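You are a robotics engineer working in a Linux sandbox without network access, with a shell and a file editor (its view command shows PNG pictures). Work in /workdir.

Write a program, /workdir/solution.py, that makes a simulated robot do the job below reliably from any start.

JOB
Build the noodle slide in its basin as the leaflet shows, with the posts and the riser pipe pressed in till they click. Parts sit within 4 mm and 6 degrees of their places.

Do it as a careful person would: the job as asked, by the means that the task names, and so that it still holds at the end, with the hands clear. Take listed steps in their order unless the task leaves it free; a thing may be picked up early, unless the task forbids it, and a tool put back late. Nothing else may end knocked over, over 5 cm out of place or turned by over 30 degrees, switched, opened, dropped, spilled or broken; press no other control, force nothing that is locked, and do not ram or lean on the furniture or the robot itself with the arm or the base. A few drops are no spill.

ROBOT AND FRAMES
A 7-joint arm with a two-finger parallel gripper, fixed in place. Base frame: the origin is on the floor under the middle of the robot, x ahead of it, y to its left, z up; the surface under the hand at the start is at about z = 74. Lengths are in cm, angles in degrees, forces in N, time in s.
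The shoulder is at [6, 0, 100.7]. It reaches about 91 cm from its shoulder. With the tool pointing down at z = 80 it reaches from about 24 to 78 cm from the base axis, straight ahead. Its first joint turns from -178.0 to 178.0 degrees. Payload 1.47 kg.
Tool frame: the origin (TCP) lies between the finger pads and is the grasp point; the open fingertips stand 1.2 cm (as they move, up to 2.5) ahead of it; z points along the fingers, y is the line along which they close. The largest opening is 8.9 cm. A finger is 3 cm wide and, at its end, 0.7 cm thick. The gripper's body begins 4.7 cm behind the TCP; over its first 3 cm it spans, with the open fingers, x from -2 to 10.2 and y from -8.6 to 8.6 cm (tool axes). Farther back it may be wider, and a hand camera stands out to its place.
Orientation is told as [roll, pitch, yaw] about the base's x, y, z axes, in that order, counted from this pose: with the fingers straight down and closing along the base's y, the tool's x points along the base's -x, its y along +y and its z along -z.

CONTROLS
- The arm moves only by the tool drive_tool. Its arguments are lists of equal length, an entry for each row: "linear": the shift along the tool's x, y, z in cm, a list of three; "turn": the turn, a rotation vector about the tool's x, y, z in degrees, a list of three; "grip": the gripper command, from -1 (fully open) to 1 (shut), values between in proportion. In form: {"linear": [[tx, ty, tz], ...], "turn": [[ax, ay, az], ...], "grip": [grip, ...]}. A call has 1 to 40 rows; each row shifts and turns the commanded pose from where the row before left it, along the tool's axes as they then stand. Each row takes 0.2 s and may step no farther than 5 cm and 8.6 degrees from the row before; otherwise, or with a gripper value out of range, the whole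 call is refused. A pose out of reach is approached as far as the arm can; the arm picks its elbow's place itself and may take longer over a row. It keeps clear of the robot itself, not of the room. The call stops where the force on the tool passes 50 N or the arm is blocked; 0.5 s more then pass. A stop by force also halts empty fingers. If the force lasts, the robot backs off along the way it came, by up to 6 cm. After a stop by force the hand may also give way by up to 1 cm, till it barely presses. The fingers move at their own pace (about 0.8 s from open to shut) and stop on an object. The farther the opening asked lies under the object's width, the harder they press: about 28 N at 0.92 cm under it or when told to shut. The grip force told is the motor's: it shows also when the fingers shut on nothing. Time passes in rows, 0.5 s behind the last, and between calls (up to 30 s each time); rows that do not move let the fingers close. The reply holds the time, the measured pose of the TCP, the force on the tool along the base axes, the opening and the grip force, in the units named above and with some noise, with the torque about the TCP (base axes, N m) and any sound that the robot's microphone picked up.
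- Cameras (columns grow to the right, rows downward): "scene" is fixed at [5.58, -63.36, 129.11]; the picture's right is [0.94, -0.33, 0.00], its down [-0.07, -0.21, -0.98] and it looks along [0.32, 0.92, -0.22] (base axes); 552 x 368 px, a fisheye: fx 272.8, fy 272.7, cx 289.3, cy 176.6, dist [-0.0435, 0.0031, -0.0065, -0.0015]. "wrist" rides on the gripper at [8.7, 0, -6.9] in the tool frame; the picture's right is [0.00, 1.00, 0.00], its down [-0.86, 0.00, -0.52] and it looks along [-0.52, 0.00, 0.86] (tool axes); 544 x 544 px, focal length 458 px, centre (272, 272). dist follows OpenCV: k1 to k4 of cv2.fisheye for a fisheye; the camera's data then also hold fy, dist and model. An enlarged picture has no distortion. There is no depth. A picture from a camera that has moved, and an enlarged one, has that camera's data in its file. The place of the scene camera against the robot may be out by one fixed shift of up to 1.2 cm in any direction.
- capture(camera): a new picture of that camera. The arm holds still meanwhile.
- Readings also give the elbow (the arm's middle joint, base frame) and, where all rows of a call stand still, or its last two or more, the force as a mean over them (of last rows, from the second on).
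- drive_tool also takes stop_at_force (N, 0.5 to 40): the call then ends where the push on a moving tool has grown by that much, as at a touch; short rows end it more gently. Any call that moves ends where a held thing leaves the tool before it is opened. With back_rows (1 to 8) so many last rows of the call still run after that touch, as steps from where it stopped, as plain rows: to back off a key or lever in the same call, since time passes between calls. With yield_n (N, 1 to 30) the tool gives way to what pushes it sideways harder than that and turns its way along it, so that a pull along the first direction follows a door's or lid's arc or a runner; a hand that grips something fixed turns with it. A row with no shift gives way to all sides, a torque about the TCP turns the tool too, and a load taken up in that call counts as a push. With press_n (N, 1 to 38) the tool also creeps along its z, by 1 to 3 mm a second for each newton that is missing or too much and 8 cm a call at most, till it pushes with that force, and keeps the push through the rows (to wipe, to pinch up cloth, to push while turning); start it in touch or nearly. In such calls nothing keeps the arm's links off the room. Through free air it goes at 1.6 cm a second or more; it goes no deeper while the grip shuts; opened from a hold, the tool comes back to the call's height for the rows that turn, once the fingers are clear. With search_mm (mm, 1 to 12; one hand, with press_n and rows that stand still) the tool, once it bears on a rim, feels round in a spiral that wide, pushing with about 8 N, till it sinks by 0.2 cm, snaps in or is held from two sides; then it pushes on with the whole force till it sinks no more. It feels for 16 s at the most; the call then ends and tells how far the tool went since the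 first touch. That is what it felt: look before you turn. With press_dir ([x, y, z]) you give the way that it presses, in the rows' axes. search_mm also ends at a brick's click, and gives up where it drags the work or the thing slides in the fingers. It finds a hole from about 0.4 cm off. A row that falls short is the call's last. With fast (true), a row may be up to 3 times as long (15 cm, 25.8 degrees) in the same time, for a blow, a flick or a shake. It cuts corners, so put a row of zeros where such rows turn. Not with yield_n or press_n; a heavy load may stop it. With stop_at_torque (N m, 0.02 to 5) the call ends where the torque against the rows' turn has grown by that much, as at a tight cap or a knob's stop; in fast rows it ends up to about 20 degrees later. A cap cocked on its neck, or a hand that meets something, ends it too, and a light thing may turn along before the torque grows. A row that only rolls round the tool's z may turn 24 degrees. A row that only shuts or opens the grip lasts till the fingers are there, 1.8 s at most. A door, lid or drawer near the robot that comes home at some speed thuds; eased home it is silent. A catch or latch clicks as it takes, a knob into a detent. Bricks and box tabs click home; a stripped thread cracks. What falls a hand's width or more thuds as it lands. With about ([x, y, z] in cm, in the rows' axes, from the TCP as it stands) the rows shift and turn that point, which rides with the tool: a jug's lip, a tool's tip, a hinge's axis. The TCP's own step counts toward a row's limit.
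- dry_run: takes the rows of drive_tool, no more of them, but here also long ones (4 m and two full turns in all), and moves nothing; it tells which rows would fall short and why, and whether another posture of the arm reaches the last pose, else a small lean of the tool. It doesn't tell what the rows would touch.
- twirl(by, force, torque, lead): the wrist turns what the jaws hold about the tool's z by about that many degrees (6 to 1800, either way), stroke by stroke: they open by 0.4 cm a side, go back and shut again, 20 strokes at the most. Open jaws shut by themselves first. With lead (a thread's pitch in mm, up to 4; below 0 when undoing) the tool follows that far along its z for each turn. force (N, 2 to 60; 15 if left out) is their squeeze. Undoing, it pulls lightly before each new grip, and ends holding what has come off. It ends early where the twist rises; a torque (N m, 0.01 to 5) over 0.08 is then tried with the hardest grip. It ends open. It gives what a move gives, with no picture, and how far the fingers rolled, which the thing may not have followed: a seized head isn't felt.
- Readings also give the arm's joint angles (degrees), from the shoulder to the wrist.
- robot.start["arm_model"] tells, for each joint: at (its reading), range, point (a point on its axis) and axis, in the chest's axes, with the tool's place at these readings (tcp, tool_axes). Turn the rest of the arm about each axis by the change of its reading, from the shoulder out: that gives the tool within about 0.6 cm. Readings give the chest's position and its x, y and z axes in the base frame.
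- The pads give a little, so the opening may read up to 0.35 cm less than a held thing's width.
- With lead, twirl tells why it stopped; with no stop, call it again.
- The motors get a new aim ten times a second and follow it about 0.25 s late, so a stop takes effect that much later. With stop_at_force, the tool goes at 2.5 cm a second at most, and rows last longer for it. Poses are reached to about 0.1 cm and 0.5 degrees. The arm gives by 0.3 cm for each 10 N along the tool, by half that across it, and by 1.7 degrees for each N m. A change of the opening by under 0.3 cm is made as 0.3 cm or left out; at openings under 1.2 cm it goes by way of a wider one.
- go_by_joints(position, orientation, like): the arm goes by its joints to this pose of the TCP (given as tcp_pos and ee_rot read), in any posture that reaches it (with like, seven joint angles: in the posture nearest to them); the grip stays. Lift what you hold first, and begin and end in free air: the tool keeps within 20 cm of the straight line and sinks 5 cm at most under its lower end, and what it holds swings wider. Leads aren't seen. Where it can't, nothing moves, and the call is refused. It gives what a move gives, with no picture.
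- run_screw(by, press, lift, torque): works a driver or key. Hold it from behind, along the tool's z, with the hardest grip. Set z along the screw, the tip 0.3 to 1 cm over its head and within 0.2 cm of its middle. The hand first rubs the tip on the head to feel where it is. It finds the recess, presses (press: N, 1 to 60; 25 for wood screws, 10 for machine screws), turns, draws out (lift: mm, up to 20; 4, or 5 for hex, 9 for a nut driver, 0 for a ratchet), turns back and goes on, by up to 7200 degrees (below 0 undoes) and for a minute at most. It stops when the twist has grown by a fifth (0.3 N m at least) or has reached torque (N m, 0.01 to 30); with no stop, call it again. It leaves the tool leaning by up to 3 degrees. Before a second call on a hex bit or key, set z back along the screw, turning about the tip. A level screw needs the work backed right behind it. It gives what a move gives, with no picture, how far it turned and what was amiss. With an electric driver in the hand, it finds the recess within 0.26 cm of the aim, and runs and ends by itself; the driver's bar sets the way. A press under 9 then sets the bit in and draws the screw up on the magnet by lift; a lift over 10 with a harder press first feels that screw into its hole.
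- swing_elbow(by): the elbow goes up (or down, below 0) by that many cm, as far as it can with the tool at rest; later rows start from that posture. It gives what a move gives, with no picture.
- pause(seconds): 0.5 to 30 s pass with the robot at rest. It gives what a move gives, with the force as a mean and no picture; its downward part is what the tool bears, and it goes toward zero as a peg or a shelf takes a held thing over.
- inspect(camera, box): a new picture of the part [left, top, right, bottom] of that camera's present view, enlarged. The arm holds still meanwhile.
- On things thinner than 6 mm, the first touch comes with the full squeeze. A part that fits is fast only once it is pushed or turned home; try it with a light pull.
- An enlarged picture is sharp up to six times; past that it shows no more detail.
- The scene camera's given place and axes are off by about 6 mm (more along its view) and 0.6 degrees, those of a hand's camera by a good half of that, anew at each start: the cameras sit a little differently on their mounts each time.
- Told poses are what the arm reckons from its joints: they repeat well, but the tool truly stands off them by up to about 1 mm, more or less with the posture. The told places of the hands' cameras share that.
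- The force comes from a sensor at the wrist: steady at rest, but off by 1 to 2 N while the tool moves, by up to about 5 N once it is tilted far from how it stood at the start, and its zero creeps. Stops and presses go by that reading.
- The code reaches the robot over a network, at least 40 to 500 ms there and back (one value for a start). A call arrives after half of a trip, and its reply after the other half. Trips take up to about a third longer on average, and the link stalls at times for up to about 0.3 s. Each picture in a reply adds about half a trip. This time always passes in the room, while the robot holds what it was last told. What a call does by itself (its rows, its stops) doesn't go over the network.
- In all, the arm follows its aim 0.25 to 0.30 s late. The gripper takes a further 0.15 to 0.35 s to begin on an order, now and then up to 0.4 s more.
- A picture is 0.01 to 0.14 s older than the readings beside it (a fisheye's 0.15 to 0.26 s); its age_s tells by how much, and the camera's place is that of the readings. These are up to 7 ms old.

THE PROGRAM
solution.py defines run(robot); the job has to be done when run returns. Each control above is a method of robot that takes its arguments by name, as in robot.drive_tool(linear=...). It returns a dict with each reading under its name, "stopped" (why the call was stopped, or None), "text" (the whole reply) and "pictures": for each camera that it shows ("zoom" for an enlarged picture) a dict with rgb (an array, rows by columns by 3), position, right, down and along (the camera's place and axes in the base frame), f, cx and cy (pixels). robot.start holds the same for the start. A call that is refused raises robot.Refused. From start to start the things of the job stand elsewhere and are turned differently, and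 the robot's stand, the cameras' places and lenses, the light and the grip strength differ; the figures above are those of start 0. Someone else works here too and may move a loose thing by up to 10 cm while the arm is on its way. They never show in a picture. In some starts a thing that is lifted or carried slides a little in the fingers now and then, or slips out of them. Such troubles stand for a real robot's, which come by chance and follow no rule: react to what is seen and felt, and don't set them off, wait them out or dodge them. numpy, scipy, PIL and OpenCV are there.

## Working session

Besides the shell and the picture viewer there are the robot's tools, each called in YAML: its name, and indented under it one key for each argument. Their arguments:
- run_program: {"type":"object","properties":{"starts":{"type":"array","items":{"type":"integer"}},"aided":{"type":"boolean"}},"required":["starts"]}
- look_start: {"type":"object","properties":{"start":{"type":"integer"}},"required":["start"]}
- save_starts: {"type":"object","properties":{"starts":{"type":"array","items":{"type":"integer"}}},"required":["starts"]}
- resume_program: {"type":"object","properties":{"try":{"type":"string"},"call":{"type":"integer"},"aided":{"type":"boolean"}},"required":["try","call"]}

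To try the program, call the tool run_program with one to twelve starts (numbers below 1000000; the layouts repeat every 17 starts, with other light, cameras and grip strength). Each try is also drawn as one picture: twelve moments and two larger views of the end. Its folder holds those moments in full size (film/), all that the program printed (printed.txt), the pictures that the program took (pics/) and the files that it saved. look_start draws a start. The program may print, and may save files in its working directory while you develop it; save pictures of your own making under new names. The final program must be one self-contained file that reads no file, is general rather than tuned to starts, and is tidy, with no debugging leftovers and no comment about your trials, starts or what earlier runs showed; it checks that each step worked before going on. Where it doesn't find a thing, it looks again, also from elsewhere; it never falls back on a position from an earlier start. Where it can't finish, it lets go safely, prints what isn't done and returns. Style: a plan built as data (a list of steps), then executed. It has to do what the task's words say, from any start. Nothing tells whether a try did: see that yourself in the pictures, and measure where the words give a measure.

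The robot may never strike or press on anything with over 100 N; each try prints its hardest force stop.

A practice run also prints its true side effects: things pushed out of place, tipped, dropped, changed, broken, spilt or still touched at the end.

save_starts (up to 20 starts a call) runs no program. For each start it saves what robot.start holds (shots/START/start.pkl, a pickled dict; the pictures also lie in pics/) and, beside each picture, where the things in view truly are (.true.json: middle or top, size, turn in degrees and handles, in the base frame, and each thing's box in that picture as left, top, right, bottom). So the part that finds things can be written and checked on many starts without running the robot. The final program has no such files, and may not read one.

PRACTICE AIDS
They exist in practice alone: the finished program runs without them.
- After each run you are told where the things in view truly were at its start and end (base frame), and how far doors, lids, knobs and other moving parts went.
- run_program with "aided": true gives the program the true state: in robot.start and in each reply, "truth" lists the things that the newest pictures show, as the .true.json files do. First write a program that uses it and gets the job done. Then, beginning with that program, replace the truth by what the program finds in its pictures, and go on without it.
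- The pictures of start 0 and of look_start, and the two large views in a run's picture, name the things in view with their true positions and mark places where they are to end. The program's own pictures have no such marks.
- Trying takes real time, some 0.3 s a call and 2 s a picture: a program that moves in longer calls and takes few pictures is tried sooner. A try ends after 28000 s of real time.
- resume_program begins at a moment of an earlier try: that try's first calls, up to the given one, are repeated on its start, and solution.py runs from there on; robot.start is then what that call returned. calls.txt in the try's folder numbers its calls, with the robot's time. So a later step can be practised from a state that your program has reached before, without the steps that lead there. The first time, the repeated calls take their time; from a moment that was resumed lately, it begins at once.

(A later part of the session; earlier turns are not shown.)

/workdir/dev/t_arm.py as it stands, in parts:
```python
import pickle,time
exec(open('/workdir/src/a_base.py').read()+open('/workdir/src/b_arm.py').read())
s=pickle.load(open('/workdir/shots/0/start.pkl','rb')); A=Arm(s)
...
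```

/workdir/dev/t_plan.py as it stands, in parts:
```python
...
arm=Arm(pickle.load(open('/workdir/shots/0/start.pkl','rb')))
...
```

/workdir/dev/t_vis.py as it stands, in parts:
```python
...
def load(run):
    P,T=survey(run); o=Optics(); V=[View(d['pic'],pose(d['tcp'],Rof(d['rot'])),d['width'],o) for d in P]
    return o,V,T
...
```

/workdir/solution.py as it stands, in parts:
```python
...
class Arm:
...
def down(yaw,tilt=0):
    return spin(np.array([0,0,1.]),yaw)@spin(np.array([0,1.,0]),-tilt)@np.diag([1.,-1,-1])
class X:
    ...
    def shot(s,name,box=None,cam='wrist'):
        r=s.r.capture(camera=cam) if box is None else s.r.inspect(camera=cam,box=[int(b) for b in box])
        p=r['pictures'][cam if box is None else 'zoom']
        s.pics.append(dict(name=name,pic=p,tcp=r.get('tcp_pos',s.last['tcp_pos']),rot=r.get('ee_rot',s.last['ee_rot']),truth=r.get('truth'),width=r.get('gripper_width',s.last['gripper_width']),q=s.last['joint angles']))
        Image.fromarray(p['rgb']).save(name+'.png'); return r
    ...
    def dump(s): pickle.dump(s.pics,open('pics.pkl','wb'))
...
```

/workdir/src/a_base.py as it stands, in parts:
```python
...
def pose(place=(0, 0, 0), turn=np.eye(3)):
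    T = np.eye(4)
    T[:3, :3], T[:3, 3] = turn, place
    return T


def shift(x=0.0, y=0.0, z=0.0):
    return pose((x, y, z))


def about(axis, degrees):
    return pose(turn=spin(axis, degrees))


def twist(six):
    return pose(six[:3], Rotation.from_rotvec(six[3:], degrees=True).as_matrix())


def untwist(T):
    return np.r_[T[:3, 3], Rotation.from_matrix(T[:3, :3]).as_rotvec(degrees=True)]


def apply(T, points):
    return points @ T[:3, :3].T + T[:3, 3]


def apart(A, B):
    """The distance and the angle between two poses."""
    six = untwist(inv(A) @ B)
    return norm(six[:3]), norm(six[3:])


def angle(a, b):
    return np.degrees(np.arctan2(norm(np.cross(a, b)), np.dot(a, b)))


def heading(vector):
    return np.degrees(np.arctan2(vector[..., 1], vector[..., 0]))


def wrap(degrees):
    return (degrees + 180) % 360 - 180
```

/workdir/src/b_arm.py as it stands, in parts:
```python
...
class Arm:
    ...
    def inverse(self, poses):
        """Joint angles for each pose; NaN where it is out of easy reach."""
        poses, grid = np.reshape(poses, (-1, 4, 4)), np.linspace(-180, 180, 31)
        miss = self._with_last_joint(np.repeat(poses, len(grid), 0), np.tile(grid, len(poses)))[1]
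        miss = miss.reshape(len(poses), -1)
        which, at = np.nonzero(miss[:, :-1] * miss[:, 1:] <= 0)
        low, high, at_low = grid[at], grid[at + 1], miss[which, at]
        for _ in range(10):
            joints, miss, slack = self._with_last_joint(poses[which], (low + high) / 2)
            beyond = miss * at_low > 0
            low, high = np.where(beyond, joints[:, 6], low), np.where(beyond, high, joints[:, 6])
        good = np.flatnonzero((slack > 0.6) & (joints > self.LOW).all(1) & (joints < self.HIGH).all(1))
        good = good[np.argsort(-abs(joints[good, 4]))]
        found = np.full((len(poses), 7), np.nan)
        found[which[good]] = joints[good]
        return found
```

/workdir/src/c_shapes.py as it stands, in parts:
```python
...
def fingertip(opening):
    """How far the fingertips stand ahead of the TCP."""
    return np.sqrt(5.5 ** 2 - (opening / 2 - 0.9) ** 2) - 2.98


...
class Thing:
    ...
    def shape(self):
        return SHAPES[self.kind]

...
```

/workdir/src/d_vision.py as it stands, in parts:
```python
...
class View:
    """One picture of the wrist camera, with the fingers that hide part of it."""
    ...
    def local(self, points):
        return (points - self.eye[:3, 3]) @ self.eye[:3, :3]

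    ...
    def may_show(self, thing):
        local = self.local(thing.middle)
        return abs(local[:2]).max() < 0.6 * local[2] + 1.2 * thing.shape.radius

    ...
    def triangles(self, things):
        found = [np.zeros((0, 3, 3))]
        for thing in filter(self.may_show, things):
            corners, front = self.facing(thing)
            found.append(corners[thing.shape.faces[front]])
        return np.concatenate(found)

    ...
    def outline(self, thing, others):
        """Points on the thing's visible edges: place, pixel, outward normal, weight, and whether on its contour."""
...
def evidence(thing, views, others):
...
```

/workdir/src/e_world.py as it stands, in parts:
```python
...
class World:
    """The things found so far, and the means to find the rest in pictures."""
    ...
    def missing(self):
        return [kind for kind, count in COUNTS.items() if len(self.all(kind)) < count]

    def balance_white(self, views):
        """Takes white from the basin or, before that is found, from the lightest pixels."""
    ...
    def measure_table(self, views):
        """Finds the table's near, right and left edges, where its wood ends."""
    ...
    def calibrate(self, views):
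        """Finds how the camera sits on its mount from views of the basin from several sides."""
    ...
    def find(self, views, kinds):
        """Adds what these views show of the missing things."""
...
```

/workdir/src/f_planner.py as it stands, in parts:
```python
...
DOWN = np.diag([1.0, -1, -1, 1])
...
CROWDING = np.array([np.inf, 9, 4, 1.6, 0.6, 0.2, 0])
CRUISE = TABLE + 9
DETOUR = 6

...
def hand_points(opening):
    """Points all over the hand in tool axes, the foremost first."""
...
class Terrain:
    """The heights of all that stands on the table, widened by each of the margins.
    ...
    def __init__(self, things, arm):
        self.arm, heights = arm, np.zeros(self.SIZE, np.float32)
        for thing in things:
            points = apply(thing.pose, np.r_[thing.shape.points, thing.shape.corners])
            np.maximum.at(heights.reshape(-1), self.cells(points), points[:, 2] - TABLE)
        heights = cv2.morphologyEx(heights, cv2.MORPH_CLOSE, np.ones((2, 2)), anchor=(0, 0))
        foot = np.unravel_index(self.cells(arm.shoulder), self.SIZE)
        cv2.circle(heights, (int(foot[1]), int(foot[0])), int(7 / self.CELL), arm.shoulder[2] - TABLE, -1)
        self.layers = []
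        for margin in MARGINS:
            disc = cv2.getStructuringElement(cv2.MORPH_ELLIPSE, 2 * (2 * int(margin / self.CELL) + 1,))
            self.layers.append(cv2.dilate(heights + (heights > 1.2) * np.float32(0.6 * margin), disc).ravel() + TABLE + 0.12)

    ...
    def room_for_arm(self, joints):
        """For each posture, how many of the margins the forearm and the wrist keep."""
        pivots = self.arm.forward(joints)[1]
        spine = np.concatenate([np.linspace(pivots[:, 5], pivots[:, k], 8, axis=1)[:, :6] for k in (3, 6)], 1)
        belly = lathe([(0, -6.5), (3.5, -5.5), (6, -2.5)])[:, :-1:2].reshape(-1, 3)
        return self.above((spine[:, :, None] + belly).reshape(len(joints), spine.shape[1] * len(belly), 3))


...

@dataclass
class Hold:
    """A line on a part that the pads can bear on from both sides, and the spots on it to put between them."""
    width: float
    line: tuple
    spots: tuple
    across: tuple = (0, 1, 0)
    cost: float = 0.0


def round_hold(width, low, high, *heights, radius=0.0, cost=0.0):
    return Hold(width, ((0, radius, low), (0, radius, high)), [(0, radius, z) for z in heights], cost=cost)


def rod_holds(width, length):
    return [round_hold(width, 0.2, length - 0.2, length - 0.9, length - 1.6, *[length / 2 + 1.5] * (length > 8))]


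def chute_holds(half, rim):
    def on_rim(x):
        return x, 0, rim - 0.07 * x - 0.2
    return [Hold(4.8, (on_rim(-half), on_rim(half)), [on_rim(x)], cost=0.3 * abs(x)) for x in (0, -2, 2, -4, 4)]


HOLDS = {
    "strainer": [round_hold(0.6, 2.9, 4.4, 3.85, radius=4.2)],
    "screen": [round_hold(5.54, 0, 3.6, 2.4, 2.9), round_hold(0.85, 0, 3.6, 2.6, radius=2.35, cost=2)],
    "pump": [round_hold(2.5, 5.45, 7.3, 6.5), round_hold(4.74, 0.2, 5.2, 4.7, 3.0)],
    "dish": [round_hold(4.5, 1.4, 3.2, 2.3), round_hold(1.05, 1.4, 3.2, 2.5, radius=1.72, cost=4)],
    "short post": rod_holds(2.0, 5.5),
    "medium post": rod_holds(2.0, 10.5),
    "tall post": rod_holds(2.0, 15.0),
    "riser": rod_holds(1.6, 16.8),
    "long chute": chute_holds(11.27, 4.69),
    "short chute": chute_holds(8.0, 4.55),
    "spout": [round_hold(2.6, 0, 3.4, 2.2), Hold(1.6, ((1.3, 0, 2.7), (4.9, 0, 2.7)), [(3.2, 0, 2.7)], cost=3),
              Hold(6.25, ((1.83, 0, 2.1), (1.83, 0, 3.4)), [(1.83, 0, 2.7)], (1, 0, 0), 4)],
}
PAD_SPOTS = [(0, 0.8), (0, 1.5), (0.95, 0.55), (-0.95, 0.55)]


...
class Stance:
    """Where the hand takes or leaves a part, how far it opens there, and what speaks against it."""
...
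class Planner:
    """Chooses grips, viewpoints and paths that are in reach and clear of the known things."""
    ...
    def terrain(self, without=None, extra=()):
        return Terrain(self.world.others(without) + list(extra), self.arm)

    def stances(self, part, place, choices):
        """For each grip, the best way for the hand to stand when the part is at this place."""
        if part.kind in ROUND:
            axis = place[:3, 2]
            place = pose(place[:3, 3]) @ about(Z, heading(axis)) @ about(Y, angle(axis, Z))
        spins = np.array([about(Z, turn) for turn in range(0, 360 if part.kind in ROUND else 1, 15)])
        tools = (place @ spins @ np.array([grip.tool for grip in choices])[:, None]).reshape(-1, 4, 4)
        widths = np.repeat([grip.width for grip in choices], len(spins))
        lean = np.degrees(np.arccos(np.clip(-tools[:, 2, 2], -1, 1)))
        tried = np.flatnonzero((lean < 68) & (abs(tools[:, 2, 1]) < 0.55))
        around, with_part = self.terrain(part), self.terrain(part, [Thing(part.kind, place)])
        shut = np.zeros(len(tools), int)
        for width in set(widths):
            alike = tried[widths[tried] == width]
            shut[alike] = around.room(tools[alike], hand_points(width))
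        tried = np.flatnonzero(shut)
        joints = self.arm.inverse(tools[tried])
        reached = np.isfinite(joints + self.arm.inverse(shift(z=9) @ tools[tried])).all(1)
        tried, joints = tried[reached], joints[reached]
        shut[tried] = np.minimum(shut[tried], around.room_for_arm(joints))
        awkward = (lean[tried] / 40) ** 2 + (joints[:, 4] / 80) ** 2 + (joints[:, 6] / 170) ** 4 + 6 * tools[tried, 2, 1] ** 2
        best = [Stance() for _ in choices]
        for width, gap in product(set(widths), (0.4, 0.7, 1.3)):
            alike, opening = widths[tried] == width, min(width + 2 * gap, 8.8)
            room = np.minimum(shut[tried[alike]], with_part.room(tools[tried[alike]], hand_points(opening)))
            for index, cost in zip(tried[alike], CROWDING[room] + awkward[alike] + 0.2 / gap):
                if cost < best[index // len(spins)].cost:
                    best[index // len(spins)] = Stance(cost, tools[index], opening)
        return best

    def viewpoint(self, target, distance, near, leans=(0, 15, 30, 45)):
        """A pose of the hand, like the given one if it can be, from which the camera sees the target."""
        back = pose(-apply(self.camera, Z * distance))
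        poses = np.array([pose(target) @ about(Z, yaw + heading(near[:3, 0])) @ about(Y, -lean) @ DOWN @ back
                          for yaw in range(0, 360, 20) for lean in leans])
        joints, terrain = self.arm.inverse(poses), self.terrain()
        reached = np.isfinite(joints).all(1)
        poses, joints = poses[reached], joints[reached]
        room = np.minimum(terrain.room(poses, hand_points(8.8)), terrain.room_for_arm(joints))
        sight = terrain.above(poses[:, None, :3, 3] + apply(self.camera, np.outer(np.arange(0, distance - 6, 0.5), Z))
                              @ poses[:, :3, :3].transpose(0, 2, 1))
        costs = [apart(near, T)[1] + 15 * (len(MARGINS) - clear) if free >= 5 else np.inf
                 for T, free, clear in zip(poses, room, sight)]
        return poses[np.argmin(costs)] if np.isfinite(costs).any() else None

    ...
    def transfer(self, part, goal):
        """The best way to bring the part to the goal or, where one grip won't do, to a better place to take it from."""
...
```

View /workdir/pics/a.png

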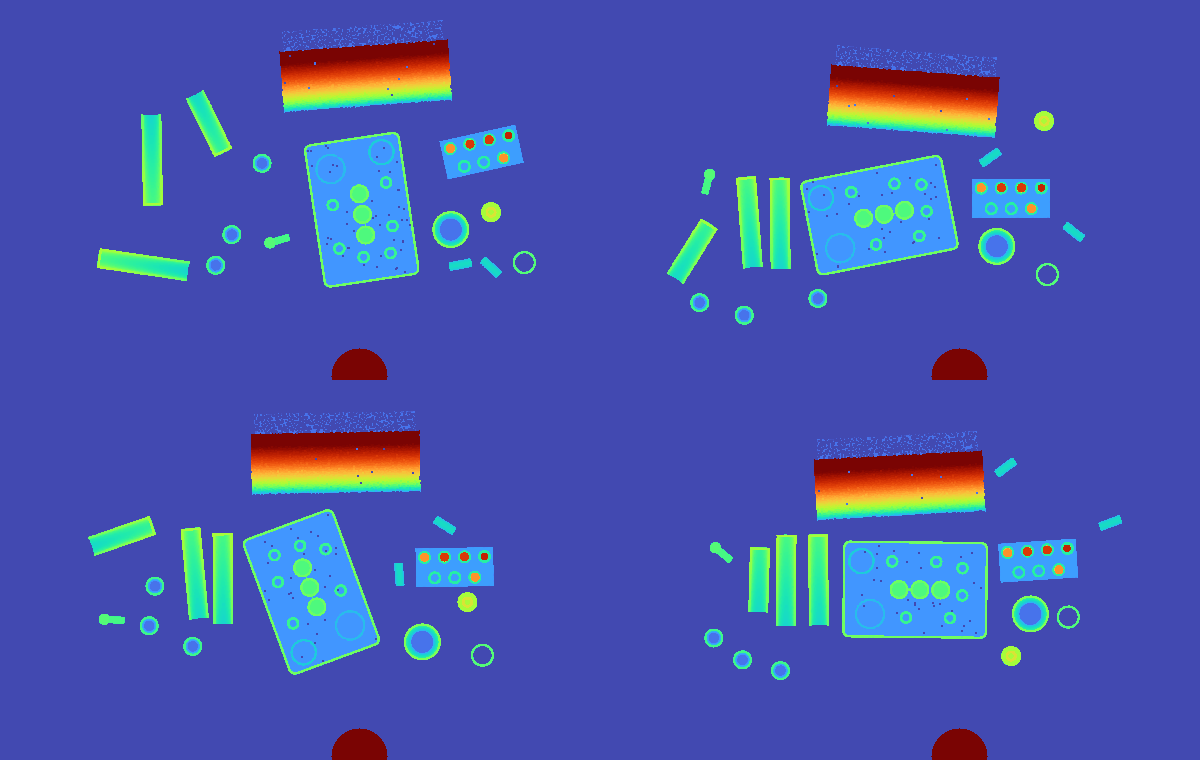

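```bash
cd /workdir && python - <<'EOF'
import json,glob,pickle,numpy as np
for f in glob.glob('shots/3/pics/*.true.json'):
    d=json.load(open(f)); d=d if isinstance(d,list) else d.get('things',d)
    for o in d:
        if 'leaf' in o['name'] or 'short post' in o['name']: print(f[-20:],o)
th,_=pickle.load(open('dev/world3.pkl','rb'))
for k,p in th:
    if k in('leaflet','short post'): print(k,p.round(2))
EOF
```

```text
/000_wrist.true.json {'name': 'short post', 'centre': [64.4, -37.2, 75.0], 'size': [2.0, 2.0, 5.5], 'yaw': -157.0, 'tilt': 90, 'foot_top_z': [74.0, 76.0], 'box': [96, 323, 163, 361]}
/000_wrist.true.json {'name': 'short post', 'centre': [78.4, -11.0, 75.0], 'size': [2.0, 2.0, 5.5], 'yaw': -141.0, 'tilt': 90, 'foot_top_z': [74.0, 76.0], 'box': [380, 430, 427, 467]}
/000_scene.true.json {'name': 'short post', 'centre': [64.4, -37.2, 75.0], 'size': [2.0, 2.0, 5.5], 'yaw': -157.0, 'tilt': 90, 'foot_top_z': [74.0, 76.0]}
/000_scene.true.json {'name': 'short post', 'centre': [78.4, -11.0, 75.0], 'size': [2.0, 2.0, 5.5], 'yaw': -141.0, 'tilt': 90, 'foot_top_z': [74.0, 76.0]}
leaflet [[ 1.000e+00 -5.000e-02 -0.000e+00  6.636e+01]
 [ 5.000e-02  1.000e+00 -0.000e+00  1.493e+01]
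 [ 0.000e+00  0.000e+00  1.000e+00  7.400e+01]
 [ 0.000e+00  0.000e+00  0.000e+00  1.000e+00]]
short post [[  0.    -0.94  -0.35  65.48]
 [ -0.    -0.35   0.94 -39.92]
 [ -1.    -0.    -0.    75.  ]
 [  0.     0.     0.     1.  ]]
short post [[  0.    -0.8   -0.6   80.04]
 [ -0.    -0.6    0.8  -13.37]
 [ -1.    -0.    -0.    75.  ]
 [  0.     0.     0.     1.  ]]
```

```bash
cd /workdir && python - <<'EOF'
import cv2,numpy as np
a=[cv2.imread(f'runs/009_start54/{n}.png') for n in ('s0','s1','s2')]
cv2.imwrite('pics/a.png',np.hstack(a))
EOF
```

```text
(no output)
```

View /workdir/pics/a.png

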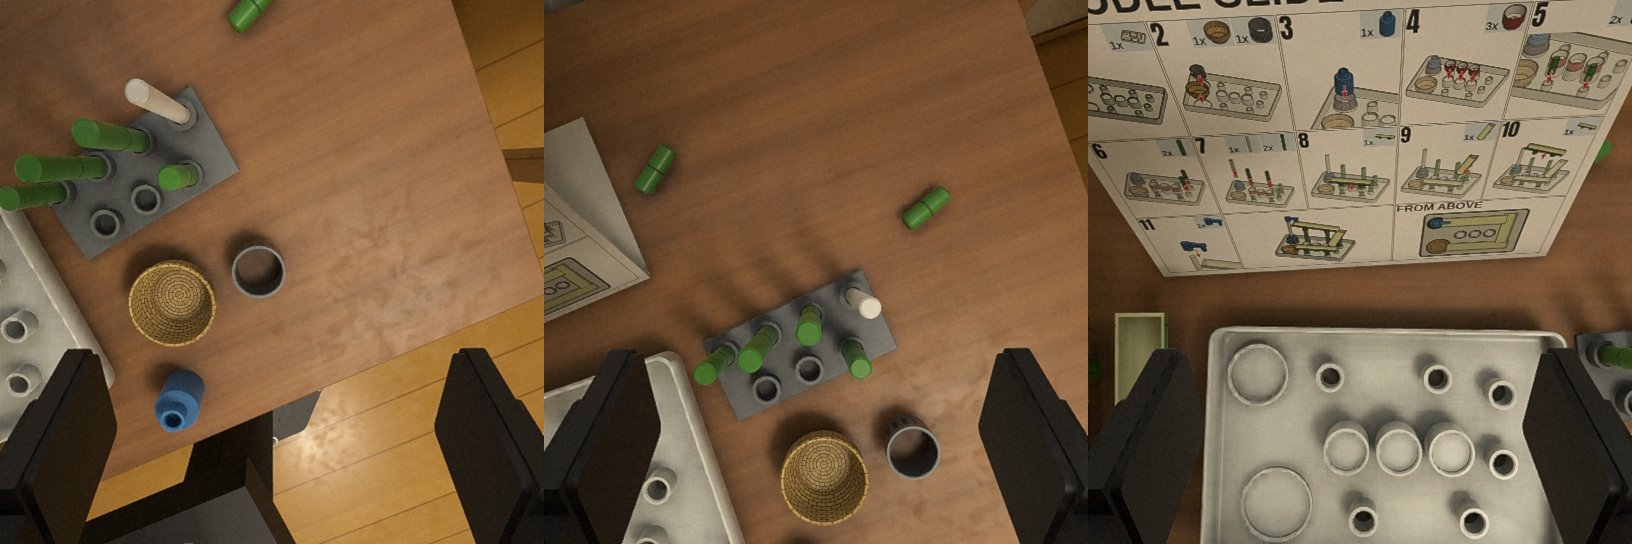

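```bash
cd /workdir && python - <<'EOF'
s=open('/workdir/src/f_planner.py').read()
a=s.index('@dataclass\nclass Hold:'); b=s.index('@dataclass\nclass Stance:')
s=s[:a]+'''@dataclass
class Hold:
    """A line on a part that the pads can bear on, and spots on it to put between them; they close along the frame's y."""
    width: float
    line: tuple
    spots: list
    cost: float = 0.0
    frame: np.ndarray = field(default_factory=pose)


def round_hold(width, low, high, *heights, radius=0.0, cost=0.0):
    return Hold(width, ((0, radius, low), (0, radius, high)), [(0, radius, z) for z in heights], cost)


def rod_hold(width, length):
    return round_hold(width, 0.2, length - 0.2, length - 0.9, length - 1.6, *[length / 2 + 1.5] * (length > 8))


def chute_holds(half, rim):
    """Across the rim; to reach far chutes also rolled, with one pad on the rim and one on the belly."""
    holds = []
    for x, roll in product((0, -2, 2, -4, 4), (0, -18, 18, -32, 32)):
        frame, far = about(Y, 4 * (roll != 0)) @ about(X, roll), 2.4 * np.cos(np.radians(roll))
        middle = apply(frame, np.array([0, np.sign(roll) * (far - 2.4) / 2, -2.4 * abs(np.sin(np.radians(roll)))]))
        ends = [middle + (at, 0, rim - 0.07 * at - 0.2) for at in (-half, half, x)]
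        holds.append(Hold(2.4 + far, ends[:2], ends[2:], 0.3 * abs(x) + 0.15 * abs(roll), frame))
    return holds


HOLDS = {
    "strainer": [round_hold(0.6, 2.9, 4.4, 3.85, radius=4.2)],
    "screen": [round_hold(5.54, 0, 3.6, 2.4, 2.9), round_hold(0.85, 0, 3.6, 2.6, radius=2.35, cost=2)],
    "pump": [round_hold(2.5, 5.45, 7.3, 6.5), round_hold(4.74, 0.2, 5.2, 4.7, 3.0)],
    "dish": [round_hold(4.5, 1.4, 3.2, 2.3), round_hold(1.05, 1.4, 3.2, 2.5, radius=1.72, cost=4)],
    "short post": [rod_hold(2.0, 5.5), Hold(5.5, ((0, -0.8, 2.75), (0, 0.8, 2.75)), [(0, 0, 2.75)], 2, about(X, 90))],
    "medium post": [rod_hold(2.0, 10.5)],
    "tall post": [rod_hold(2.0, 15.0)],
    "riser": [rod_hold(1.6, 16.8)],
    "long chute": chute_holds(11.27, 4.69),
    "short chute": chute_holds(8.0, 4.55),
    "spout": [round_hold(2.6, 0, 3.4, 2.2), Hold(1.6, ((1.3, 0, 2.7), (4.9, 0, 2.7)), [(3.2, 0, 2.7)], 3),
              Hold(6.25, ((1.83, 0, 2.1), (1.83, 0, 3.4)), [(1.83, 0, 2.7)], 4, about(Z, 90))],
}
PAD_SPOTS = [(0, 0.8), (0, 1.5), (0.95, 0.55), (-0.95, 0.55)]


@dataclass
class Grip:
    """The tool's pose in the axes of the part that it holds."""
    tool: np.ndarray
    width: float
    cost: float = 0.0


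@lru_cache
def grips(kind):
    found = []
    for hold in HOLDS[kind]:
        line, tip = np.linspace(*hold.line, 100), fingertip(hold.width)
        for spot, side, lean, (aside, depth) in product(hold.spots, (0, 180), range(-180, 180, 15), PAD_SPOTS):
            if kind in ROUND and (side and not hold.spots[0][1] or lean and hold.frame[2, 1]):
                continue
            tool = pose(spot) @ hold.frame @ about(Z, side) @ about(Y, lean) @ DOWN @ shift(-aside, 0, depth - tip)
            x, _, z = apply(inv(tool), line).T
            bearing = ((abs(x) < 1.5) & (z < tip) & (z > tip - 4)).mean() * norm(line[-1] - line[0])
            if bearing > 0.9:
                found.append(Grip(tool, hold.width, hold.cost + 3 / min(bearing, 3) + abs(aside) + 0.3 * (depth < 1)))
    return found


'''+s[b:]
a=s.index('        tried = np.flatnonzero((lean < 68)'); b=s.index('    def viewpoint(')
s=s[:a]+'''        around, itself = self.terrain(part), Terrain([Thing(part.kind, place)], self.arm)
        tried = np.flatnonzero((lean < 68) & (abs(tools[:, 2, 1]) < 0.55))
        joints = self.arm.inverse(tools[tried])
        reached = np.isfinite(joints + self.arm.inverse(shift(z=9) @ tools[tried])).all(1)
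        costs, joints, tried = np.full(len(tools), np.inf), joints[reached], tried[reached]
        costs[tried] = (CROWDING[around.room_for_arm(joints)] + (lean[tried] / 40) ** 2 + 6 * tools[tried, 2, 1] ** 2
                        + (joints[:, 4] / 80) ** 2 + (joints[:, 6] / 170) ** 4)
        best = [Stance() for _ in choices]
        for width in set(widths):
            alike = np.flatnonzero((widths == width) & np.isfinite(costs))
            alike = alike[around.room(tools[alike], hand_points(width)) > 0]
            for gap, tight in GAPS.items():
                opening = min(width + 2 * gap, 8.8)
                fitting = alike[itself.room(tools[alike], hand_points(opening)) > 0]
                for index, room in zip(fitting, around.room(tools[fitting], hand_points(opening))):
                    if costs[index] + CROWDING[room] + tight < best[index // len(spins)].cost:
                        best[index // len(spins)] = Stance(costs[index] + CROWDING[room] + tight, tools[index], opening)
        return best

'''+s[b:]
s=s.replace("CRUISE = TABLE + 9\n","GAPS = {0.4: 2.2, 0.7: 0.8, 1.2: 0, 1.7: 0.1}\nCRUISE = TABLE + 9\n")
s=s.replace('''        heights = cv2.morphologyEx(heights, cv2.MORPH_CLOSE, np.ones((2, 2)), anchor=(0, 0))
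''','''        heights = cv2.morphologyEx(heights, cv2.MORPH_CLOSE, np.ones((3, 3)))
''')
open('/workdir/src/f_planner.py','w').write(s)
s=open('/workdir/src/b_arm.py').read()
s=s.replace("miss = miss.reshape(len(poses), -1)","miss = miss.reshape(len(poses), len(grid))")
open('/workdir/src/b_arm.py','w').write(s)
EOF
export OMP_NUM_THREADS=1; python dev/t_plan.py 0;  (python dev/t_plan.py 1 2 3 4 5 > /tmp/a.txt 2>&1 & python dev/t_plan.py 6 7 8 9 10 11 > /tmp/b.txt 2>&1; wait); cat /tmp/a.txt /tmp/b.txt | grep -v 'short post.*take [0-9]\.[0-9]/[036]* put [0-9]\.[0-9]/[036]*0 '
```

```text
0
  strainer 2.2 w0.6 g2.0 take 0.0/0 put 0.2/0 2s
  screen 3.9 w0.85 g3.2 take 0.0/0 put 0.7/0 2s
  pump 1.9 w2.5 g1.6 take 0.1/0 put 0.2/0 2s
  dish 2.3 w4.5 g2.1 take 0.0/0 put 0.2/0 4s
  dish 2.3 w4.5 g2.1 take 0.0/0 put 0.2/0 2s
  dish 2.3 w4.5 g1.7 take 0.0/0 put 0.6/0 1s
  short post 8.2 w2.0 g3.5 take 3.3/60 put 1.4/30 6s
  short post 13.8 w2.0 g3.0 take 0.6/30 put 2.3/60 STAGE 6s
  short post 2.0 w2.0 g1.4 take 0.0/0 put 0.6/0 8s
  medium post 1.7 w2.0 g1.0 take 0.5/15 put 0.2/15 5s
  medium post 2.1 w2.0 g1.3 take 0.4/15 put 0.4/15 2s
  riser 1.5 w1.6 g1.0 take 0.4/15 put 0.1/15 3s
  tall post 2.2 w2.0 g1.0 take 0.6/15 put 0.6/15 4s
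  tall post 1.0 w2.0 g1.0 take 0.0/0 put 0.0/0 3s
  long chute 1.6 w4.8 g1.0 take 0.2/15 put 0.4/15 2s
  short chute 2.1 w4.8 g1.3 take 0.1/15 put 0.7/15 1s
  long chute 1.0 w4.8 g1.0 take 0.0/0 put 0.0/0 1s
  spout 1.4 w2.6 g1.1 take 0.0/0 put 0.3/0 0s
1
2
  short post 9.5 w2.0 g3.3 take 1.5/45 put 4.7/45 7s
3
  short post 39.0 w5.5 g5.5 take 20.3/45 put 0.1/0 STAGE 6s
  short chute 11.7 w4.682535639108368 g5.1 take 5.2/26 put 1.4/26 1s
4
  short post 10.2 w2.0 g3.3 take 2.1/45 put 4.9/45 7s
  short chute 16.1 w4.682535639108368 g6.1 take 1.2/31 put 1.5/31 STAGE 10s
5
  short post 16.6 w2.0 g2.4 take 1.0/15 put 0.2/15 STAGE 6s
6
7
  spout 15.5 w6.25 g6.3 take 0.7/30 put 0.8/30 STAGE 3s
8
  short post 12.3 w2.0 g3.3 take 5.9/45 put 3.1/45 6s
9
10
  short post 16.6 w2.0 g3.3 take 11.0/45 put 2.3/45 6s
11
  short post 10.1 w2.0 g3.3 take 2.7/45 put 4.2/45 1s
  short chute 10.6 w4.8 g2.8 take 6.9/30 put 0.9/30 1s
  spout 16.4 w6.25 g7.6 take 0.6/30 put 0.7/30 STAGE 3s
```

```bash
cd /workdir && cat > src/g_hand.py <<'EOF'

# ---------------------------------------------------------------- moving the hand

class Trouble(Exception):
    """Something did not go as planned."""


class Hand:
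    """The robot's controls in terms of poses."""
    FLIP, WIDEST = np.diag([-1.0, 1, -1]), 8.89

    def __init__(self, robot):
        self.robot, self.reading, self.grip, self.clicks = robot, robot.start, -1.0, 0

    @property
    def pose(self):
        turn = Rotation.from_euler("xyz", self.reading["ee_rot"], degrees=True).as_matrix()
        return pose(self.reading["tcp_pos"], turn @ self.FLIP)

    @property
    def opening(self):
        return self.reading["gripper_width"]

    @property
    def joints(self):
        return np.array(self.reading["joint angles"])

    def drive(self, rows, **options):
        """Runs rows of shifts and turns; tells whether they ran to their end."""
        for first in range(0, len(rows), 40):
            some = np.array(rows[first:first + 40])
            self.reading = self.robot.drive_tool(linear=some[:, :3].tolist(), turn=some[:, 3:].tolist(),
                                                 grip=[self.grip] * len(some), **options)
            self.clicks += bool(re.search(r"click", self.reading["text"]))
            if self.reading["stopped"]:
                return False
        return True

    def follow(self, poses, pace=4.6, **options):
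        """Leads the tool through these poses, by at most this many cm a row."""
        here, rows = self.pose, []
        for there in poses:
            distance, degrees = apart(here, there)
            count = int(max(distance / pace, degrees / 8.3)) + 1
            step = untwist(inv(here) @ there) / count
            for _ in range(count):
                rows.append(step)
                step = np.r_[step[:3] @ twist(step)[:3, :3], step[3:]]
            here = there
        return self.drive(rows, **options)

    def settle(self, goal):
        for _ in range(2):
            distance, degrees = apart(self.pose, goal)
            if distance > 0.04 or degrees > 0.25:
                self.follow([goal], 1)

    def press(self, force, **options):
        """Pushes straight down."""
        return self.drive(np.zeros((options.pop("rows", 8), 6)), press_n=force, press_dir=(-self.pose[2, :3]).tolist(), **options)

    def open_to(self, width):
        self.grip = float(np.clip(1 - 2 * width / self.WIDEST, -1, 1))
        self.drive(np.zeros((1, 6)))

    def repose(self, goal, joints):
        """Goes to a pose by the joints, into the given posture; tells whether it could."""
        orientation = Rotation.from_matrix(goal[:3, :3] @ self.FLIP).as_euler("xyz", degrees=True)
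        try:
            self.reading = self.robot.go_by_joints(position=goal[:3, 3].tolist(), orientation=orientation.tolist(),
                                                   like=joints.tolist())
        except self.robot.Refused:
            return False
        return apart(self.pose, goal)[0] < 1

    def picture(self, optics):
        reply = self.robot.capture(camera="wrist")
        self.reading = {**self.reading, **reply}
        return View(reply["pictures"]["wrist"], self.pose, self.opening, optics)
EOF
cat > src/h_builder.py <<'EOF'

# ---------------------------------------------------------------- doing the steps

SURVEY = [(38, -28, 18), (64, -28, 30), (66, 0, 36), (66, 28, 36), (62, 54, 32), (38, 54, 20), (38, 26, 15), (38, 0, 15)]


class Builder:
    """Finds, takes, fits and checks the parts."""

    def __init__(self, robot):
        self.hand, self.arm, self.world = Hand(robot), Arm(robot.start), World()
        first = View(robot.start["pictures"]["wrist"], self.hand.pose, self.hand.opening, self.world.optics)
        self.planner = Planner(self.arm, self.world, inv(self.hand.pose) @ first.told)
        self.wrist = Thing("hand", self.hand.pose)
        self.held = None

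    @property
    def basin(self):
        return self.world.one("basin")

    def look(self):
        self.wrist.local = self.hand.pose
        return self.hand.picture(self.world.optics)

    def travel(self, goal, all_the_way=False):
        """Brings the hand to a place straight over the goal, or on to the goal itself."""
        points = hand_points(round(self.hand.opening, 1))
        if self.held:
            points = np.r_[points, apply(self.held.local, self.held.shape.cloud)]
        route = self.planner.route(self.hand.pose, goal, points, self.planner.terrain(self.held))
        if route is None:
            raise Trouble("no clear way")
        kept = [route[0]]
        for here, ahead in zip(route[1:], route[2:]):
            distance, degrees = apart(kept[-1], ahead)
            if distance > 4.4 or degrees > 8:
                kept.append(here)
        kept += [route[-1], goal if all_the_way else route[-1]]
        if not self.hand.follow(kept):
            raise Trouble("stopped on the way: " + self.hand.reading["stopped"])
        if apart(self.hand.pose, kept[-1])[0] > 1:
            raise Trouble("fell short")
        log("joints off", (self.hand.joints - self.arm.inverse(self.hand.pose)[0]).round())

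    def look_at(self, target, distance, near=None, **options):
        viewpoint = self.planner.viewpoint(target, distance, self.hand.pose if near is None else near, **options)
        if viewpoint is None:
            raise Trouble("no place to look from")
        self.travel(viewpoint, True)
        return self.look()

    def unfold(self):
        """Leaves the start's posture for the one that the planner works with."""
        here = self.hand.pose
        self.hand.follow([shift(z=max(0, TABLE + 34 - here[2, 3])) @ here])
        ahead = heading(here[:3, 3] - self.arm.shoulder)
        for reach, height in ((42, 36), (46, 40), (38, 42)):
            goal = pose(self.arm.shoulder * [1, 1, 0]) @ about(Z, ahead) @ shift(reach, 0, TABLE + height) @ DOWN
            if self.hand.repose(goal, self.arm.inverse(goal)[0]):
                return
        raise Trouble("the arm does not unfold")

    def survey(self):
        views = []
        for x, y, lean in SURVEY:
            near = about(Z, heading(np.array([x, y]) - self.arm.shoulder[:2]) / 2) @ DOWN
            views.append(self.look_at(np.array([x, y, TABLE]), 52, near, leans=(lean,)))
        return views

    def find_everything(self):
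        world = self.world
        self.unfold()
        views = self.survey()
        world.balance_white(views)
        world.find(views, ["basin"])
        middle = self.basin.middle
        ahead = heading(middle - self.arm.shoulder)
        views.append(self.look_at(middle + (28, 0, 8), 52, about(Z, ahead) @ DOWN, leans=(50, 60)))
        world.find(views, ["leaflet"])
        close = [self.look_at(middle, 38, about(Z, ahead + turn) @ DOWN, leans=(lean,))
                 for turn, lean in ((-100, 9), (0, -4), (100, 9))]
        world.balance_white(close)
        world.calibrate(views[-2:-1] + close)
        world.measure_table(views)
        world.find(views + close, world.missing())
        log("missing", world.missing(), world.optics)
        self.views = views + close

    def update(self, view):
        """Moves the loose things in this view to where it shows them."""
        for thing in self.world.things:
            if thing.on is None and thing.kind not in FIXTURES and view.may_show(thing):
                others = self.world.others(thing)
                moved = fit(thing, [view], others, (0.5, 0.5, 0, 0, 0, 4), (0.5,))
                proof = evidence(moved, [view], others)
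                log("update", thing.kind, (moved.middle - thing.middle).round(2), proof, truth=moved)
                if proof.seen > 0.5 and proof.score > BELIEVABLE:
                    thing.local = moved.local

    def take(self, part, way):
        hand = self.hand
        hand.open_to(way.stance.opening)
        self.travel(way.stance.tool)
        if not hand.follow([way.stance.tool], 0.5, stop_at_force=5):
            raise Trouble("touched something on the way down")
        hand.settle(way.stance.tool)
        hand.open_to(0)
        log("gripped", part.kind, way.grip.width, hand.opening, hand.reading["text"])
        if abs(hand.opening - way.grip.width) > 0.5:
            raise Trouble("missed the " + part.kind)
        part.local, part.on = inv(way.stance.tool @ inv(way.grip.tool)) @ hand.pose, self.wrist
        part.local = inv(hand.pose) @ way.stance.tool @ inv(way.grip.tool)
        self.held = part
        hand.follow([shift(z=3.5) @ hand.pose], 0.8)

    def sight_held(self, view):
        part = self.held
        frame = self.hand.pose @ shift(z=fingertip(self.hand.opening) - 1)
        others = self.world.others(part)
        moved = fit(part, [view], others, (0.25, 0.08, 0.3, 0.5, 3, 1), (0.4,), frame)
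        log("held", untwist(inv(frame) @ moved.pose @ inv(part.pose) @ frame).round(2), evidence(moved, [view], others), truth=moved)
        part.local = inv(self.hand.pose) @ moved.pose

    def sight_basin(self, view):
        others = self.world.others(self.basin)
        moved = fit(self.basin, [view], others, (0.5, 0.5, 0, 0, 0, 2), (0.4,))
        log("basin", untwist(inv(self.basin.pose) @ moved.pose).round(2), evidence(moved, [view], others), truth=moved)
        self.basin.local = moved.local

    def aligned(self, place, like):
        """The tool's pose that brings the held part to the place; a round part turns as little as it can."""
        part = self.held
        if part.kind in ROUND:
            turn = (like @ part.local)[:3, :3]
            upright = Rotation.align_vectors([place[:3, 2]], [turn[:, 2]])[0].as_matrix()
            place = pose(place[:3, 3], upright @ turn)
        return place @ inv(part.local)

    def put(self, way, step):
        hand, part = self.hand, self.held
        stance = self.planner.stances(part, way.place, [way.grip])[0]
        depth = step.depth if step else 0
        self.travel(stance.tool)
        tool = stance.tool
        for last in (False, True):
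            view = self.look()
            if step:
                self.sight_basin(view)
            self.sight_held(view)
            dev_picture(self, view)
            tool = self.aligned(self.basin.pose @ step.place if step else way.place, tool)
            if not hand.follow([shift(z=hand.pose[2, 3] - tool[2, 3]) @ tool, shift(z=depth + 0.8) @ tool], 0.5, stop_at_force=5):
                raise Trouble("touched something on the way down")
        hand.settle(shift(z=depth + 0.8) @ tool)
        hand.follow([shift(z=-0.6) @ tool], 0.13, stop_at_force=4)
        log("lowered", (hand.pose - tool)[:3, 3].round(2), hand.reading["text"])
        if step and (step.clicks or hand.pose[2, 3] - tool[2, 3] > 0.3):
            hand.press(30 if step.clicks else 10, search_mm=4)
            log("pressed", (hand.pose - tool)[:3, 3].round(2), hand.reading["text"])
        self.wrist.local = hand.pose
        part.local, part.on = (step.place, self.basin) if step else (way.place, None)
        self.held = None
        hand.open_to(stance.opening)
        log("released", hand.reading["text"])
        hand.follow([shift(z=4) @ hand.pose], 1)
        view = self.look_at(part.middle, 26)
        moved = fit(part, [view], self.world.others(part), (0.5, 0.5, 0.5, 4, 4, 4), (0.5,))
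        log("placed", untwist(inv(part.pose) @ moved.pose).round(2), evidence(moved, [view], self.world.others(part)), truth=part)
        dev_picture(self, view)

    def do(self, step):
        for _ in range(3):
            loose = [part for part in self.world.all(step.kind) if part.on is not self.basin]
            goal = self.basin.pose @ step.place
            part, way = min(((part, self.planner.transfer(part, goal)) for part in loose), key=lambda pair: pair[1].cost)
            self.hand.open_to(8.8)
            view = self.look_at(part.middle, 25, way.stance.tool)
            self.update(view)
            dev_picture(self, view)
            way = self.planner.transfer(part, goal)
            log("STEP", step.kind, round(way.cost, 1), way.grip.width, round(angle(-way.stance.tool[:3, 2], Z)), way.place is goal)
            self.take(part, way)
            self.put(way, step if way.place is goal else None)
            if way.place is goal:
                return
EOF
cat > src/j_run.py <<'EOF'


def run(robot):
    builder = Builder(robot)
    builder.find_everything()
    for step in PLAN:
        builder.do(step)
EOF
cat > dev/z_dev.py <<'EOF'

# ---- development only
import pickle, traceback, time
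DEBUG = False
NAMES={'noodle basin':'basin','noodle strainer':'strainer','pump screen':'screen','water pump':'pump','relish dish':'dish','pump spout':'spout','riser pipe':'riser'}
DEV = dict(n=0, calls=0, b=None, t0=time.time())
def _s(x):
    if isinstance(x, Evidence): return f'[s{x.seen:.1f} c{x.colour:.2f} e{x.edges:.2f} k{x.contour:.2f}]'
    if isinstance(x, (float, np.floating)): return f'{x:.2f}'
    if isinstance(x, np.ndarray): return '('+' '.join(f'{v+0:g}' for v in x.round(2).ravel())+')'
    if isinstance(x, str) and 'tcp_pos' in x:
        return ' | '.join(l for l in x.split('\n') if not l.startswith(('tcp_pos','ee_rot','joint','elbow','chest','t:','gripper_force','ft_torque')))
    return str(x)
def log(*a, truth=None):
    b = DEV['b']; s = ' '.join(map(_s, a))
    if truth is not None and b.hand.reading.get('truth'):
        c = [o for o in b.hand.reading['truth'] if NAMES.get(o['name'], o['name']) == truth.kind]
        if c:
            o = min(c, key=lambda o: norm(o['centre'] - truth.middle))
            s += f" TRUE-EST {_s(o['centre'] - truth.middle)} tilt {o['tilt']}" + (f" dyaw {wrap(o['yaw'] - heading(truth.pose[:3, 0])):.1f}" if truth.kind not in ROUND else '')
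    open('log.txt', 'a').write(f"#{DEV['calls']} {b.hand.reading['t']:.0f}s {s}\n")
def dev_picture(b, v):
    im = v.rgb.copy(); things = b.world.things
    for t in things:
        if v.may_show(t):
            _, u, _, _, c = v.outline(t, v.triangles([o for o in things if o is not t]))
            for a, cc in zip(u.round().astype(int), c): im[a[1], a[0]] = (255, 0, 255) if cc else (0, 255, 255)
    cv2.imwrite(f"v{DEV['calls']:04d}.png", im[..., ::-1])
def dev_state(b):
    w = b.world; index = {id(t): i for i, t in enumerate(w.things)}
    return dict(things=[(t.kind, t.local.copy(), 'hand' if t.on is b.wrist else index.get(id(t.on))) for t in w.things], table=w.table, mount=w.optics.mount, white=w.optics.white, wrist=b.wrist.local)
class _Counting:
    def __init__(s, r): s.r = r; s.start = r.start; s.Refused = r.Refused
    def __getattr__(s, k):
        def f(**kw):
            DEV['calls'] += 1; r = getattr(s.r, k)(**kw)
            if k == 'capture' and DEV['b']:
                pickle.dump(dict(pic=r['pictures']['wrist'], tcp=r['tcp_pos'], rot=r['ee_rot'], width=r['gripper_width'], truth=r.get('truth'), state=dev_state(DEV['b'])), open(f"p{DEV['calls']:04d}.pkl", 'wb'))
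            return r
        return f
_init = Builder.__init__
def _init2(self, robot): _init(self, robot); DEV['b'] = self
Builder.__init__ = _init2
_run = run
def run(robot):
    try: _run(_Counting(robot))
    except Exception:
        log(traceback.format_exc()); print(traceback.format_exc()[-400:])
    log('END', round(time.time() - DEV['t0']), 'cpu', round(time.process_time()))
EOF
cat > build.sh <<'EOF'
#!/bin/bash
cd /workdir
cat src/*.py > solution.py
[ "$1" = final ] || cat dev/z_dev.py >> solution.py
python -c "exec(compile(open('/workdir/solution.py').read(),'s','exec'))"
EOF
chmod +x build.sh; ./build.sh
```

```text
(no output)
```

run_program:
  starts: [0,1,2]
  aided: true

```text
start 0: the program ran to its end; ended at 8 s after 4 calls; force stops 0; side effects: none; picture: runs/010_start0/film.png
truly, at the start (base frame, cm): noodle basin middle [47.8, -0.1, 76.1], turned -171.0 degrees; long chute middle [34.0, 54.3, 76.7], turned -98.0 degrees; short chute middle [69.4, 38.0, 76.5], turned 26.0 degrees; long chute middle [60.2, 52.2, 76.7], turned 1.0 degrees; relish dish middle [33.9, 36.3, 75.6], turned 174.0 degrees; relish dish middle [59.3, 24.9, 75.6], turned 68.0 degrees; relish dish middle [41.6, 32.2, 75.6], turned 61.0 degrees; pump screen middle [34.5, -40.8, 75.8], turned 75.0 degrees; water pump middle [47.1, -32.5, 77.6], turned 145.0 degrees; pump spout middle [39.9, 21.0, 75.8], turned -73.0 degrees; noodle strainer middle [42.8, -22.4, 76.2], turned -85.0 degrees; short post middle [33.9, -24.9, 75.0], turned -165.0 degrees; short post middle [33.3, -32.5, 75.0], turned -41.0 degrees; medium post middle [60.7, -35.5, 80.0], turned -77.0 degrees; medium post middle [63.1, -22.2, 80.0], turned -77.0 degrees; tall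 post middle [64.2, -27.1, 82.3], turned -77.0 degrees
truly, at the end (base frame, cm): noodle basin middle [47.8, -0.1, 76.1], turned -171.0 degrees; long chute middle [34.0, 54.3, 76.7], turned -98.0 degrees; short chute middle [69.4, 38.0, 76.5], turned 26.0 degrees; long chute middle [60.2, 52.2, 76.7], turned 1.0 degrees; relish dish middle [33.9, 36.3, 75.6], turned 174.0 degrees; relish dish middle [59.3, 24.9, 75.6], turned 68.0 degrees; relish dish middle [41.6, 32.2, 75.6], turned 61.0 degrees; pump screen middle [34.5, -40.8, 75.8], turned 75.0 degrees; water pump middle [47.1, -32.5, 77.6], turned 145.0 degrees; pump spout middle [39.9, 21.0, 75.8], turned -73.0 degrees; noodle strainer middle [42.8, -22.4, 76.2], turned -85.0 degrees; short post middle [33.9, -24.9, 75.0], turned -165.0 degrees; short post middle [33.3, -32.5, 75.0], turned -41.0 degrees; medium post middle [60.7, -35.5, 80.0], turned -77.0 degrees; medium post middle [63.1, -22.2, 80.0], turned -77.0 degrees; tall post middle [64.2, -27.1, 82.3], turned -77.0 degrees
n.py", line 1174, in picture
    reply = self.robot.capture(camera="wrist")
  File "solution.py", line 1441, in f
    pickle.dump(dict(pic=r['pictures']['wrist'], tcp=r['tcp_pos'], rot=r['ee_rot'], width=r['gripper_width'], truth=r.get('truth'), state=dev_state(DEV['b'])), open(f"p{DEV['calls']:04d}.pkl", 'wb'))
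                                                     ~^^^^^^^^^^^
KeyError: 'tcp_pos'

start 1: the program ran to its end; ended at 8 s after 4 calls; force stops 0; side effects: none; picture: runs/010_start1/film.png
truly, at the start (base frame, cm): noodle basin middle [41.7, 5.0, 76.1], turned -90.0 degrees; long chute middle [65.2, 28.8, 76.7], turned 1.0 degrees; short chute middle [30.4, 49.8, 76.5], turned 150.0 degrees; long chute middle [46.6, 38.0, 76.7], turned -172.0 degrees; relish dish middle [29.7, 31.7, 75.6], turned 68.0 degrees; relish dish middle [48.6, 29.8, 75.6], turned 166.0 degrees; relish dish middle [23.0, 6.0, 75.6], turned -141.0 degrees; pump screen middle [28.1, -38.4, 75.8], turned -121.0 degrees; water pump middle [25.0, -27.1, 77.6], turned -9.0 degrees; pump spout middle [57.7, 55.4, 75.8], turned -51.0 degrees; noodle strainer middle [38.6, -25.8, 76.2], turned -90.0 degrees; short post middle [31.2, -17.1, 75.0], turned 54.0 degrees; short post middle [26.6, -10.0, 75.0], turned -38.0 degrees; medium post middle [54.9, -35.8, 80.0], turned -65.0 degrees; medium post middle [54.3, -22.3, 80.0], turned -65.0 degrees; tall post middle [56.4, -26.8, 82.3], turned -65.0 degrees
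truly, at the end (base frame, cm): noodle basin middle [41.7, 5.0, 76.1], turned -90.0 degrees; long chute middle [65.2, 28.8, 76.7], turned 1.0 degrees; short chute middle [30.4, 49.8, 76.5], turned 150.0 degrees; long chute middle [46.6, 38.0, 76.7], turned -172.0 degrees; relish dish middle [29.7, 31.7, 75.6], turned 68.0 degrees; relish dish middle [48.6, 29.8, 75.6], turned 166.0 degrees; relish dish middle [23.0, 6.0, 75.6], turned -141.0 degrees; pump screen middle [28.1, -38.4, 75.8], turned -121.0 degrees; water pump middle [25.0, -27.1, 77.6], turned -9.0 degrees; pump spout middle [57.7, 55.4, 75.8], turned -51.0 degrees; noodle strainer middle [38.6, -25.8, 76.2], turned -90.0 degrees; short post middle [31.2, -17.1, 75.0], turned 54.0 degrees; short post middle [26.6, -10.0, 75.0], turned -38.0 degrees; medium post middle [54.9, -35.8, 80.0], turned -65.0 degrees; medium post middle [54.3, -22.3, 80.0], turned -65.0 degrees; tall post middle [56.4, -26.8, 82.3], turned -65.0 degrees
n.py", line 1174, in picture
    reply = self.robot.capture(camera="wrist")
  File "solution.py", line 1441, in f
    pickle.dump(dict(pic=r['pictures']['wrist'], tcp=r['tcp_pos'], rot=r['ee_rot'], width=r['gripper_width'], truth=r.get('truth'), state=dev_state(DEV['b'])), open(f"p{DEV['calls']:04d}.pkl", 'wb'))
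                                                     ~^^^^^^^^^^^
KeyError: 'tcp_pos'

start 2: the program ran to its end; ended at 9 s after 4 calls; force stops 0; side effects: none; picture: runs/010_start2/film.png
truly, at the start (base frame, cm): noodle basin middle [47.1, 16.8, 76.1], turned -88.0 degrees; long chute middle [44.2, 39.1, 76.7], turned -180.0 degrees; short chute middle [67.9, 55.4, 76.5], turned -178.0 degrees; long chute middle [53.6, 47.0, 76.7], turned -178.0 degrees; relish dish middle [45.9, 54.5, 75.6], turned -57.0 degrees; relish dish middle [56.2, 65.5, 75.6], turned -2.0 degrees; relish dish middle [29.5, 30.0, 75.6], turned -98.0 degrees; pump screen middle [32.0, -13.7, 75.8], turned 32.0 degrees; water pump middle [36.9, -35.3, 77.6], turned -66.0 degrees; pump spout middle [38.3, 68.5, 75.8], turned -39.0 degrees; noodle strainer middle [43.9, -9.5, 76.2], turned -80.0 degrees; short post middle [43.4, -18.7, 75.0], turned 82.0 degrees; short post middle [70.9, -9.7, 75.0], turned 165.0 degrees; medium post middle [53.6, -18.2, 80.0], turned -90.0 degrees; medium post middle [58.8, -5.7, 80.0], turned -90.0 degrees; tall post middle [58.8, -10.7, 82.3], turned -90.0 degrees
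truly, at the end (base frame, cm): noodle basin middle [47.1, 16.8, 76.1], turned -88.0 degrees; long chute middle [44.2, 39.1, 76.7], turned -180.0 degrees; short chute middle [67.9, 55.4, 76.5], turned -178.0 degrees; long chute middle [53.6, 47.0, 76.7], turned -178.0 degrees; relish dish middle [45.9, 54.5, 75.6], turned -57.0 degrees; relish dish middle [56.2, 65.5, 75.6], turned -2.0 degrees; relish dish middle [29.5, 30.0, 75.6], turned -98.0 degrees; pump screen middle [32.0, -13.7, 75.8], turned 32.0 degrees; water pump middle [36.9, -35.3, 77.6], turned -66.0 degrees; pump spout middle [38.3, 68.5, 75.8], turned -39.0 degrees; noodle strainer middle [43.9, -9.5, 76.2], turned -80.0 degrees; short post middle [43.4, -18.7, 75.0], turned 82.0 degrees; short post middle [70.9, -9.7, 75.0], turned 165.0 degrees; medium post middle [53.6, -18.2, 80.0], turned -90.0 degrees; medium post middle [58.8, -5.7, 80.0], turned -90.0 degrees; tall post middle [58.8, -10.7, 82.3], turned -90.0 degrees
n.py", line 1174, in picture
    reply = self.robot.capture(camera="wrist")
  File "solution.py", line 1441, in f
    pickle.dump(dict(pic=r['pictures']['wrist'], tcp=r['tcp_pos'], rot=r['ee_rot'], width=r['gripper_width'], truth=r.get('truth'), state=dev_state(DEV['b'])), open(f"p{DEV['calls']:04d}.pkl", 'wb'))
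                                                     ~^^^^^^^^^^^
KeyError: 'tcp_pos'
```

```bash
cd /workdir && python - <<'EOF'
s=open('dev/z_dev.py').read()
s=s.replace("tcp=r['tcp_pos'], rot=r['ee_rot'], width=r['gripper_width'],","hand=DEV['b'].hand.pose, width=DEV['b'].hand.opening, keys=list(r),")
s=s.replace("            if k == 'capture' and DEV['b']:","            DEV['truth'] = r.get('truth') or DEV.get('truth')\n            if k == 'capture' and DEV['b']:")
s=s.replace("b.hand.reading.get('truth')","DEV.get('truth')").replace("b.hand.reading['truth']","DEV['truth']")
open('dev/z_dev.py','w').write(s)
s=open('src/g_hand.py').read()
s=s.replace('''        reply = self.robot.capture(camera="wrist")
        self.reading = {**self.reading, **reply}
        return View(reply["pictures"]["wrist"], self.pose, self.opening, optics)''','''        return View(self.robot.capture(camera="wrist")["pictures"]["wrist"], self.pose, self.opening, optics)''')
open('src/g_hand.py','w').write(s)
EOF
./build.sh
```

```text
(no output)
```

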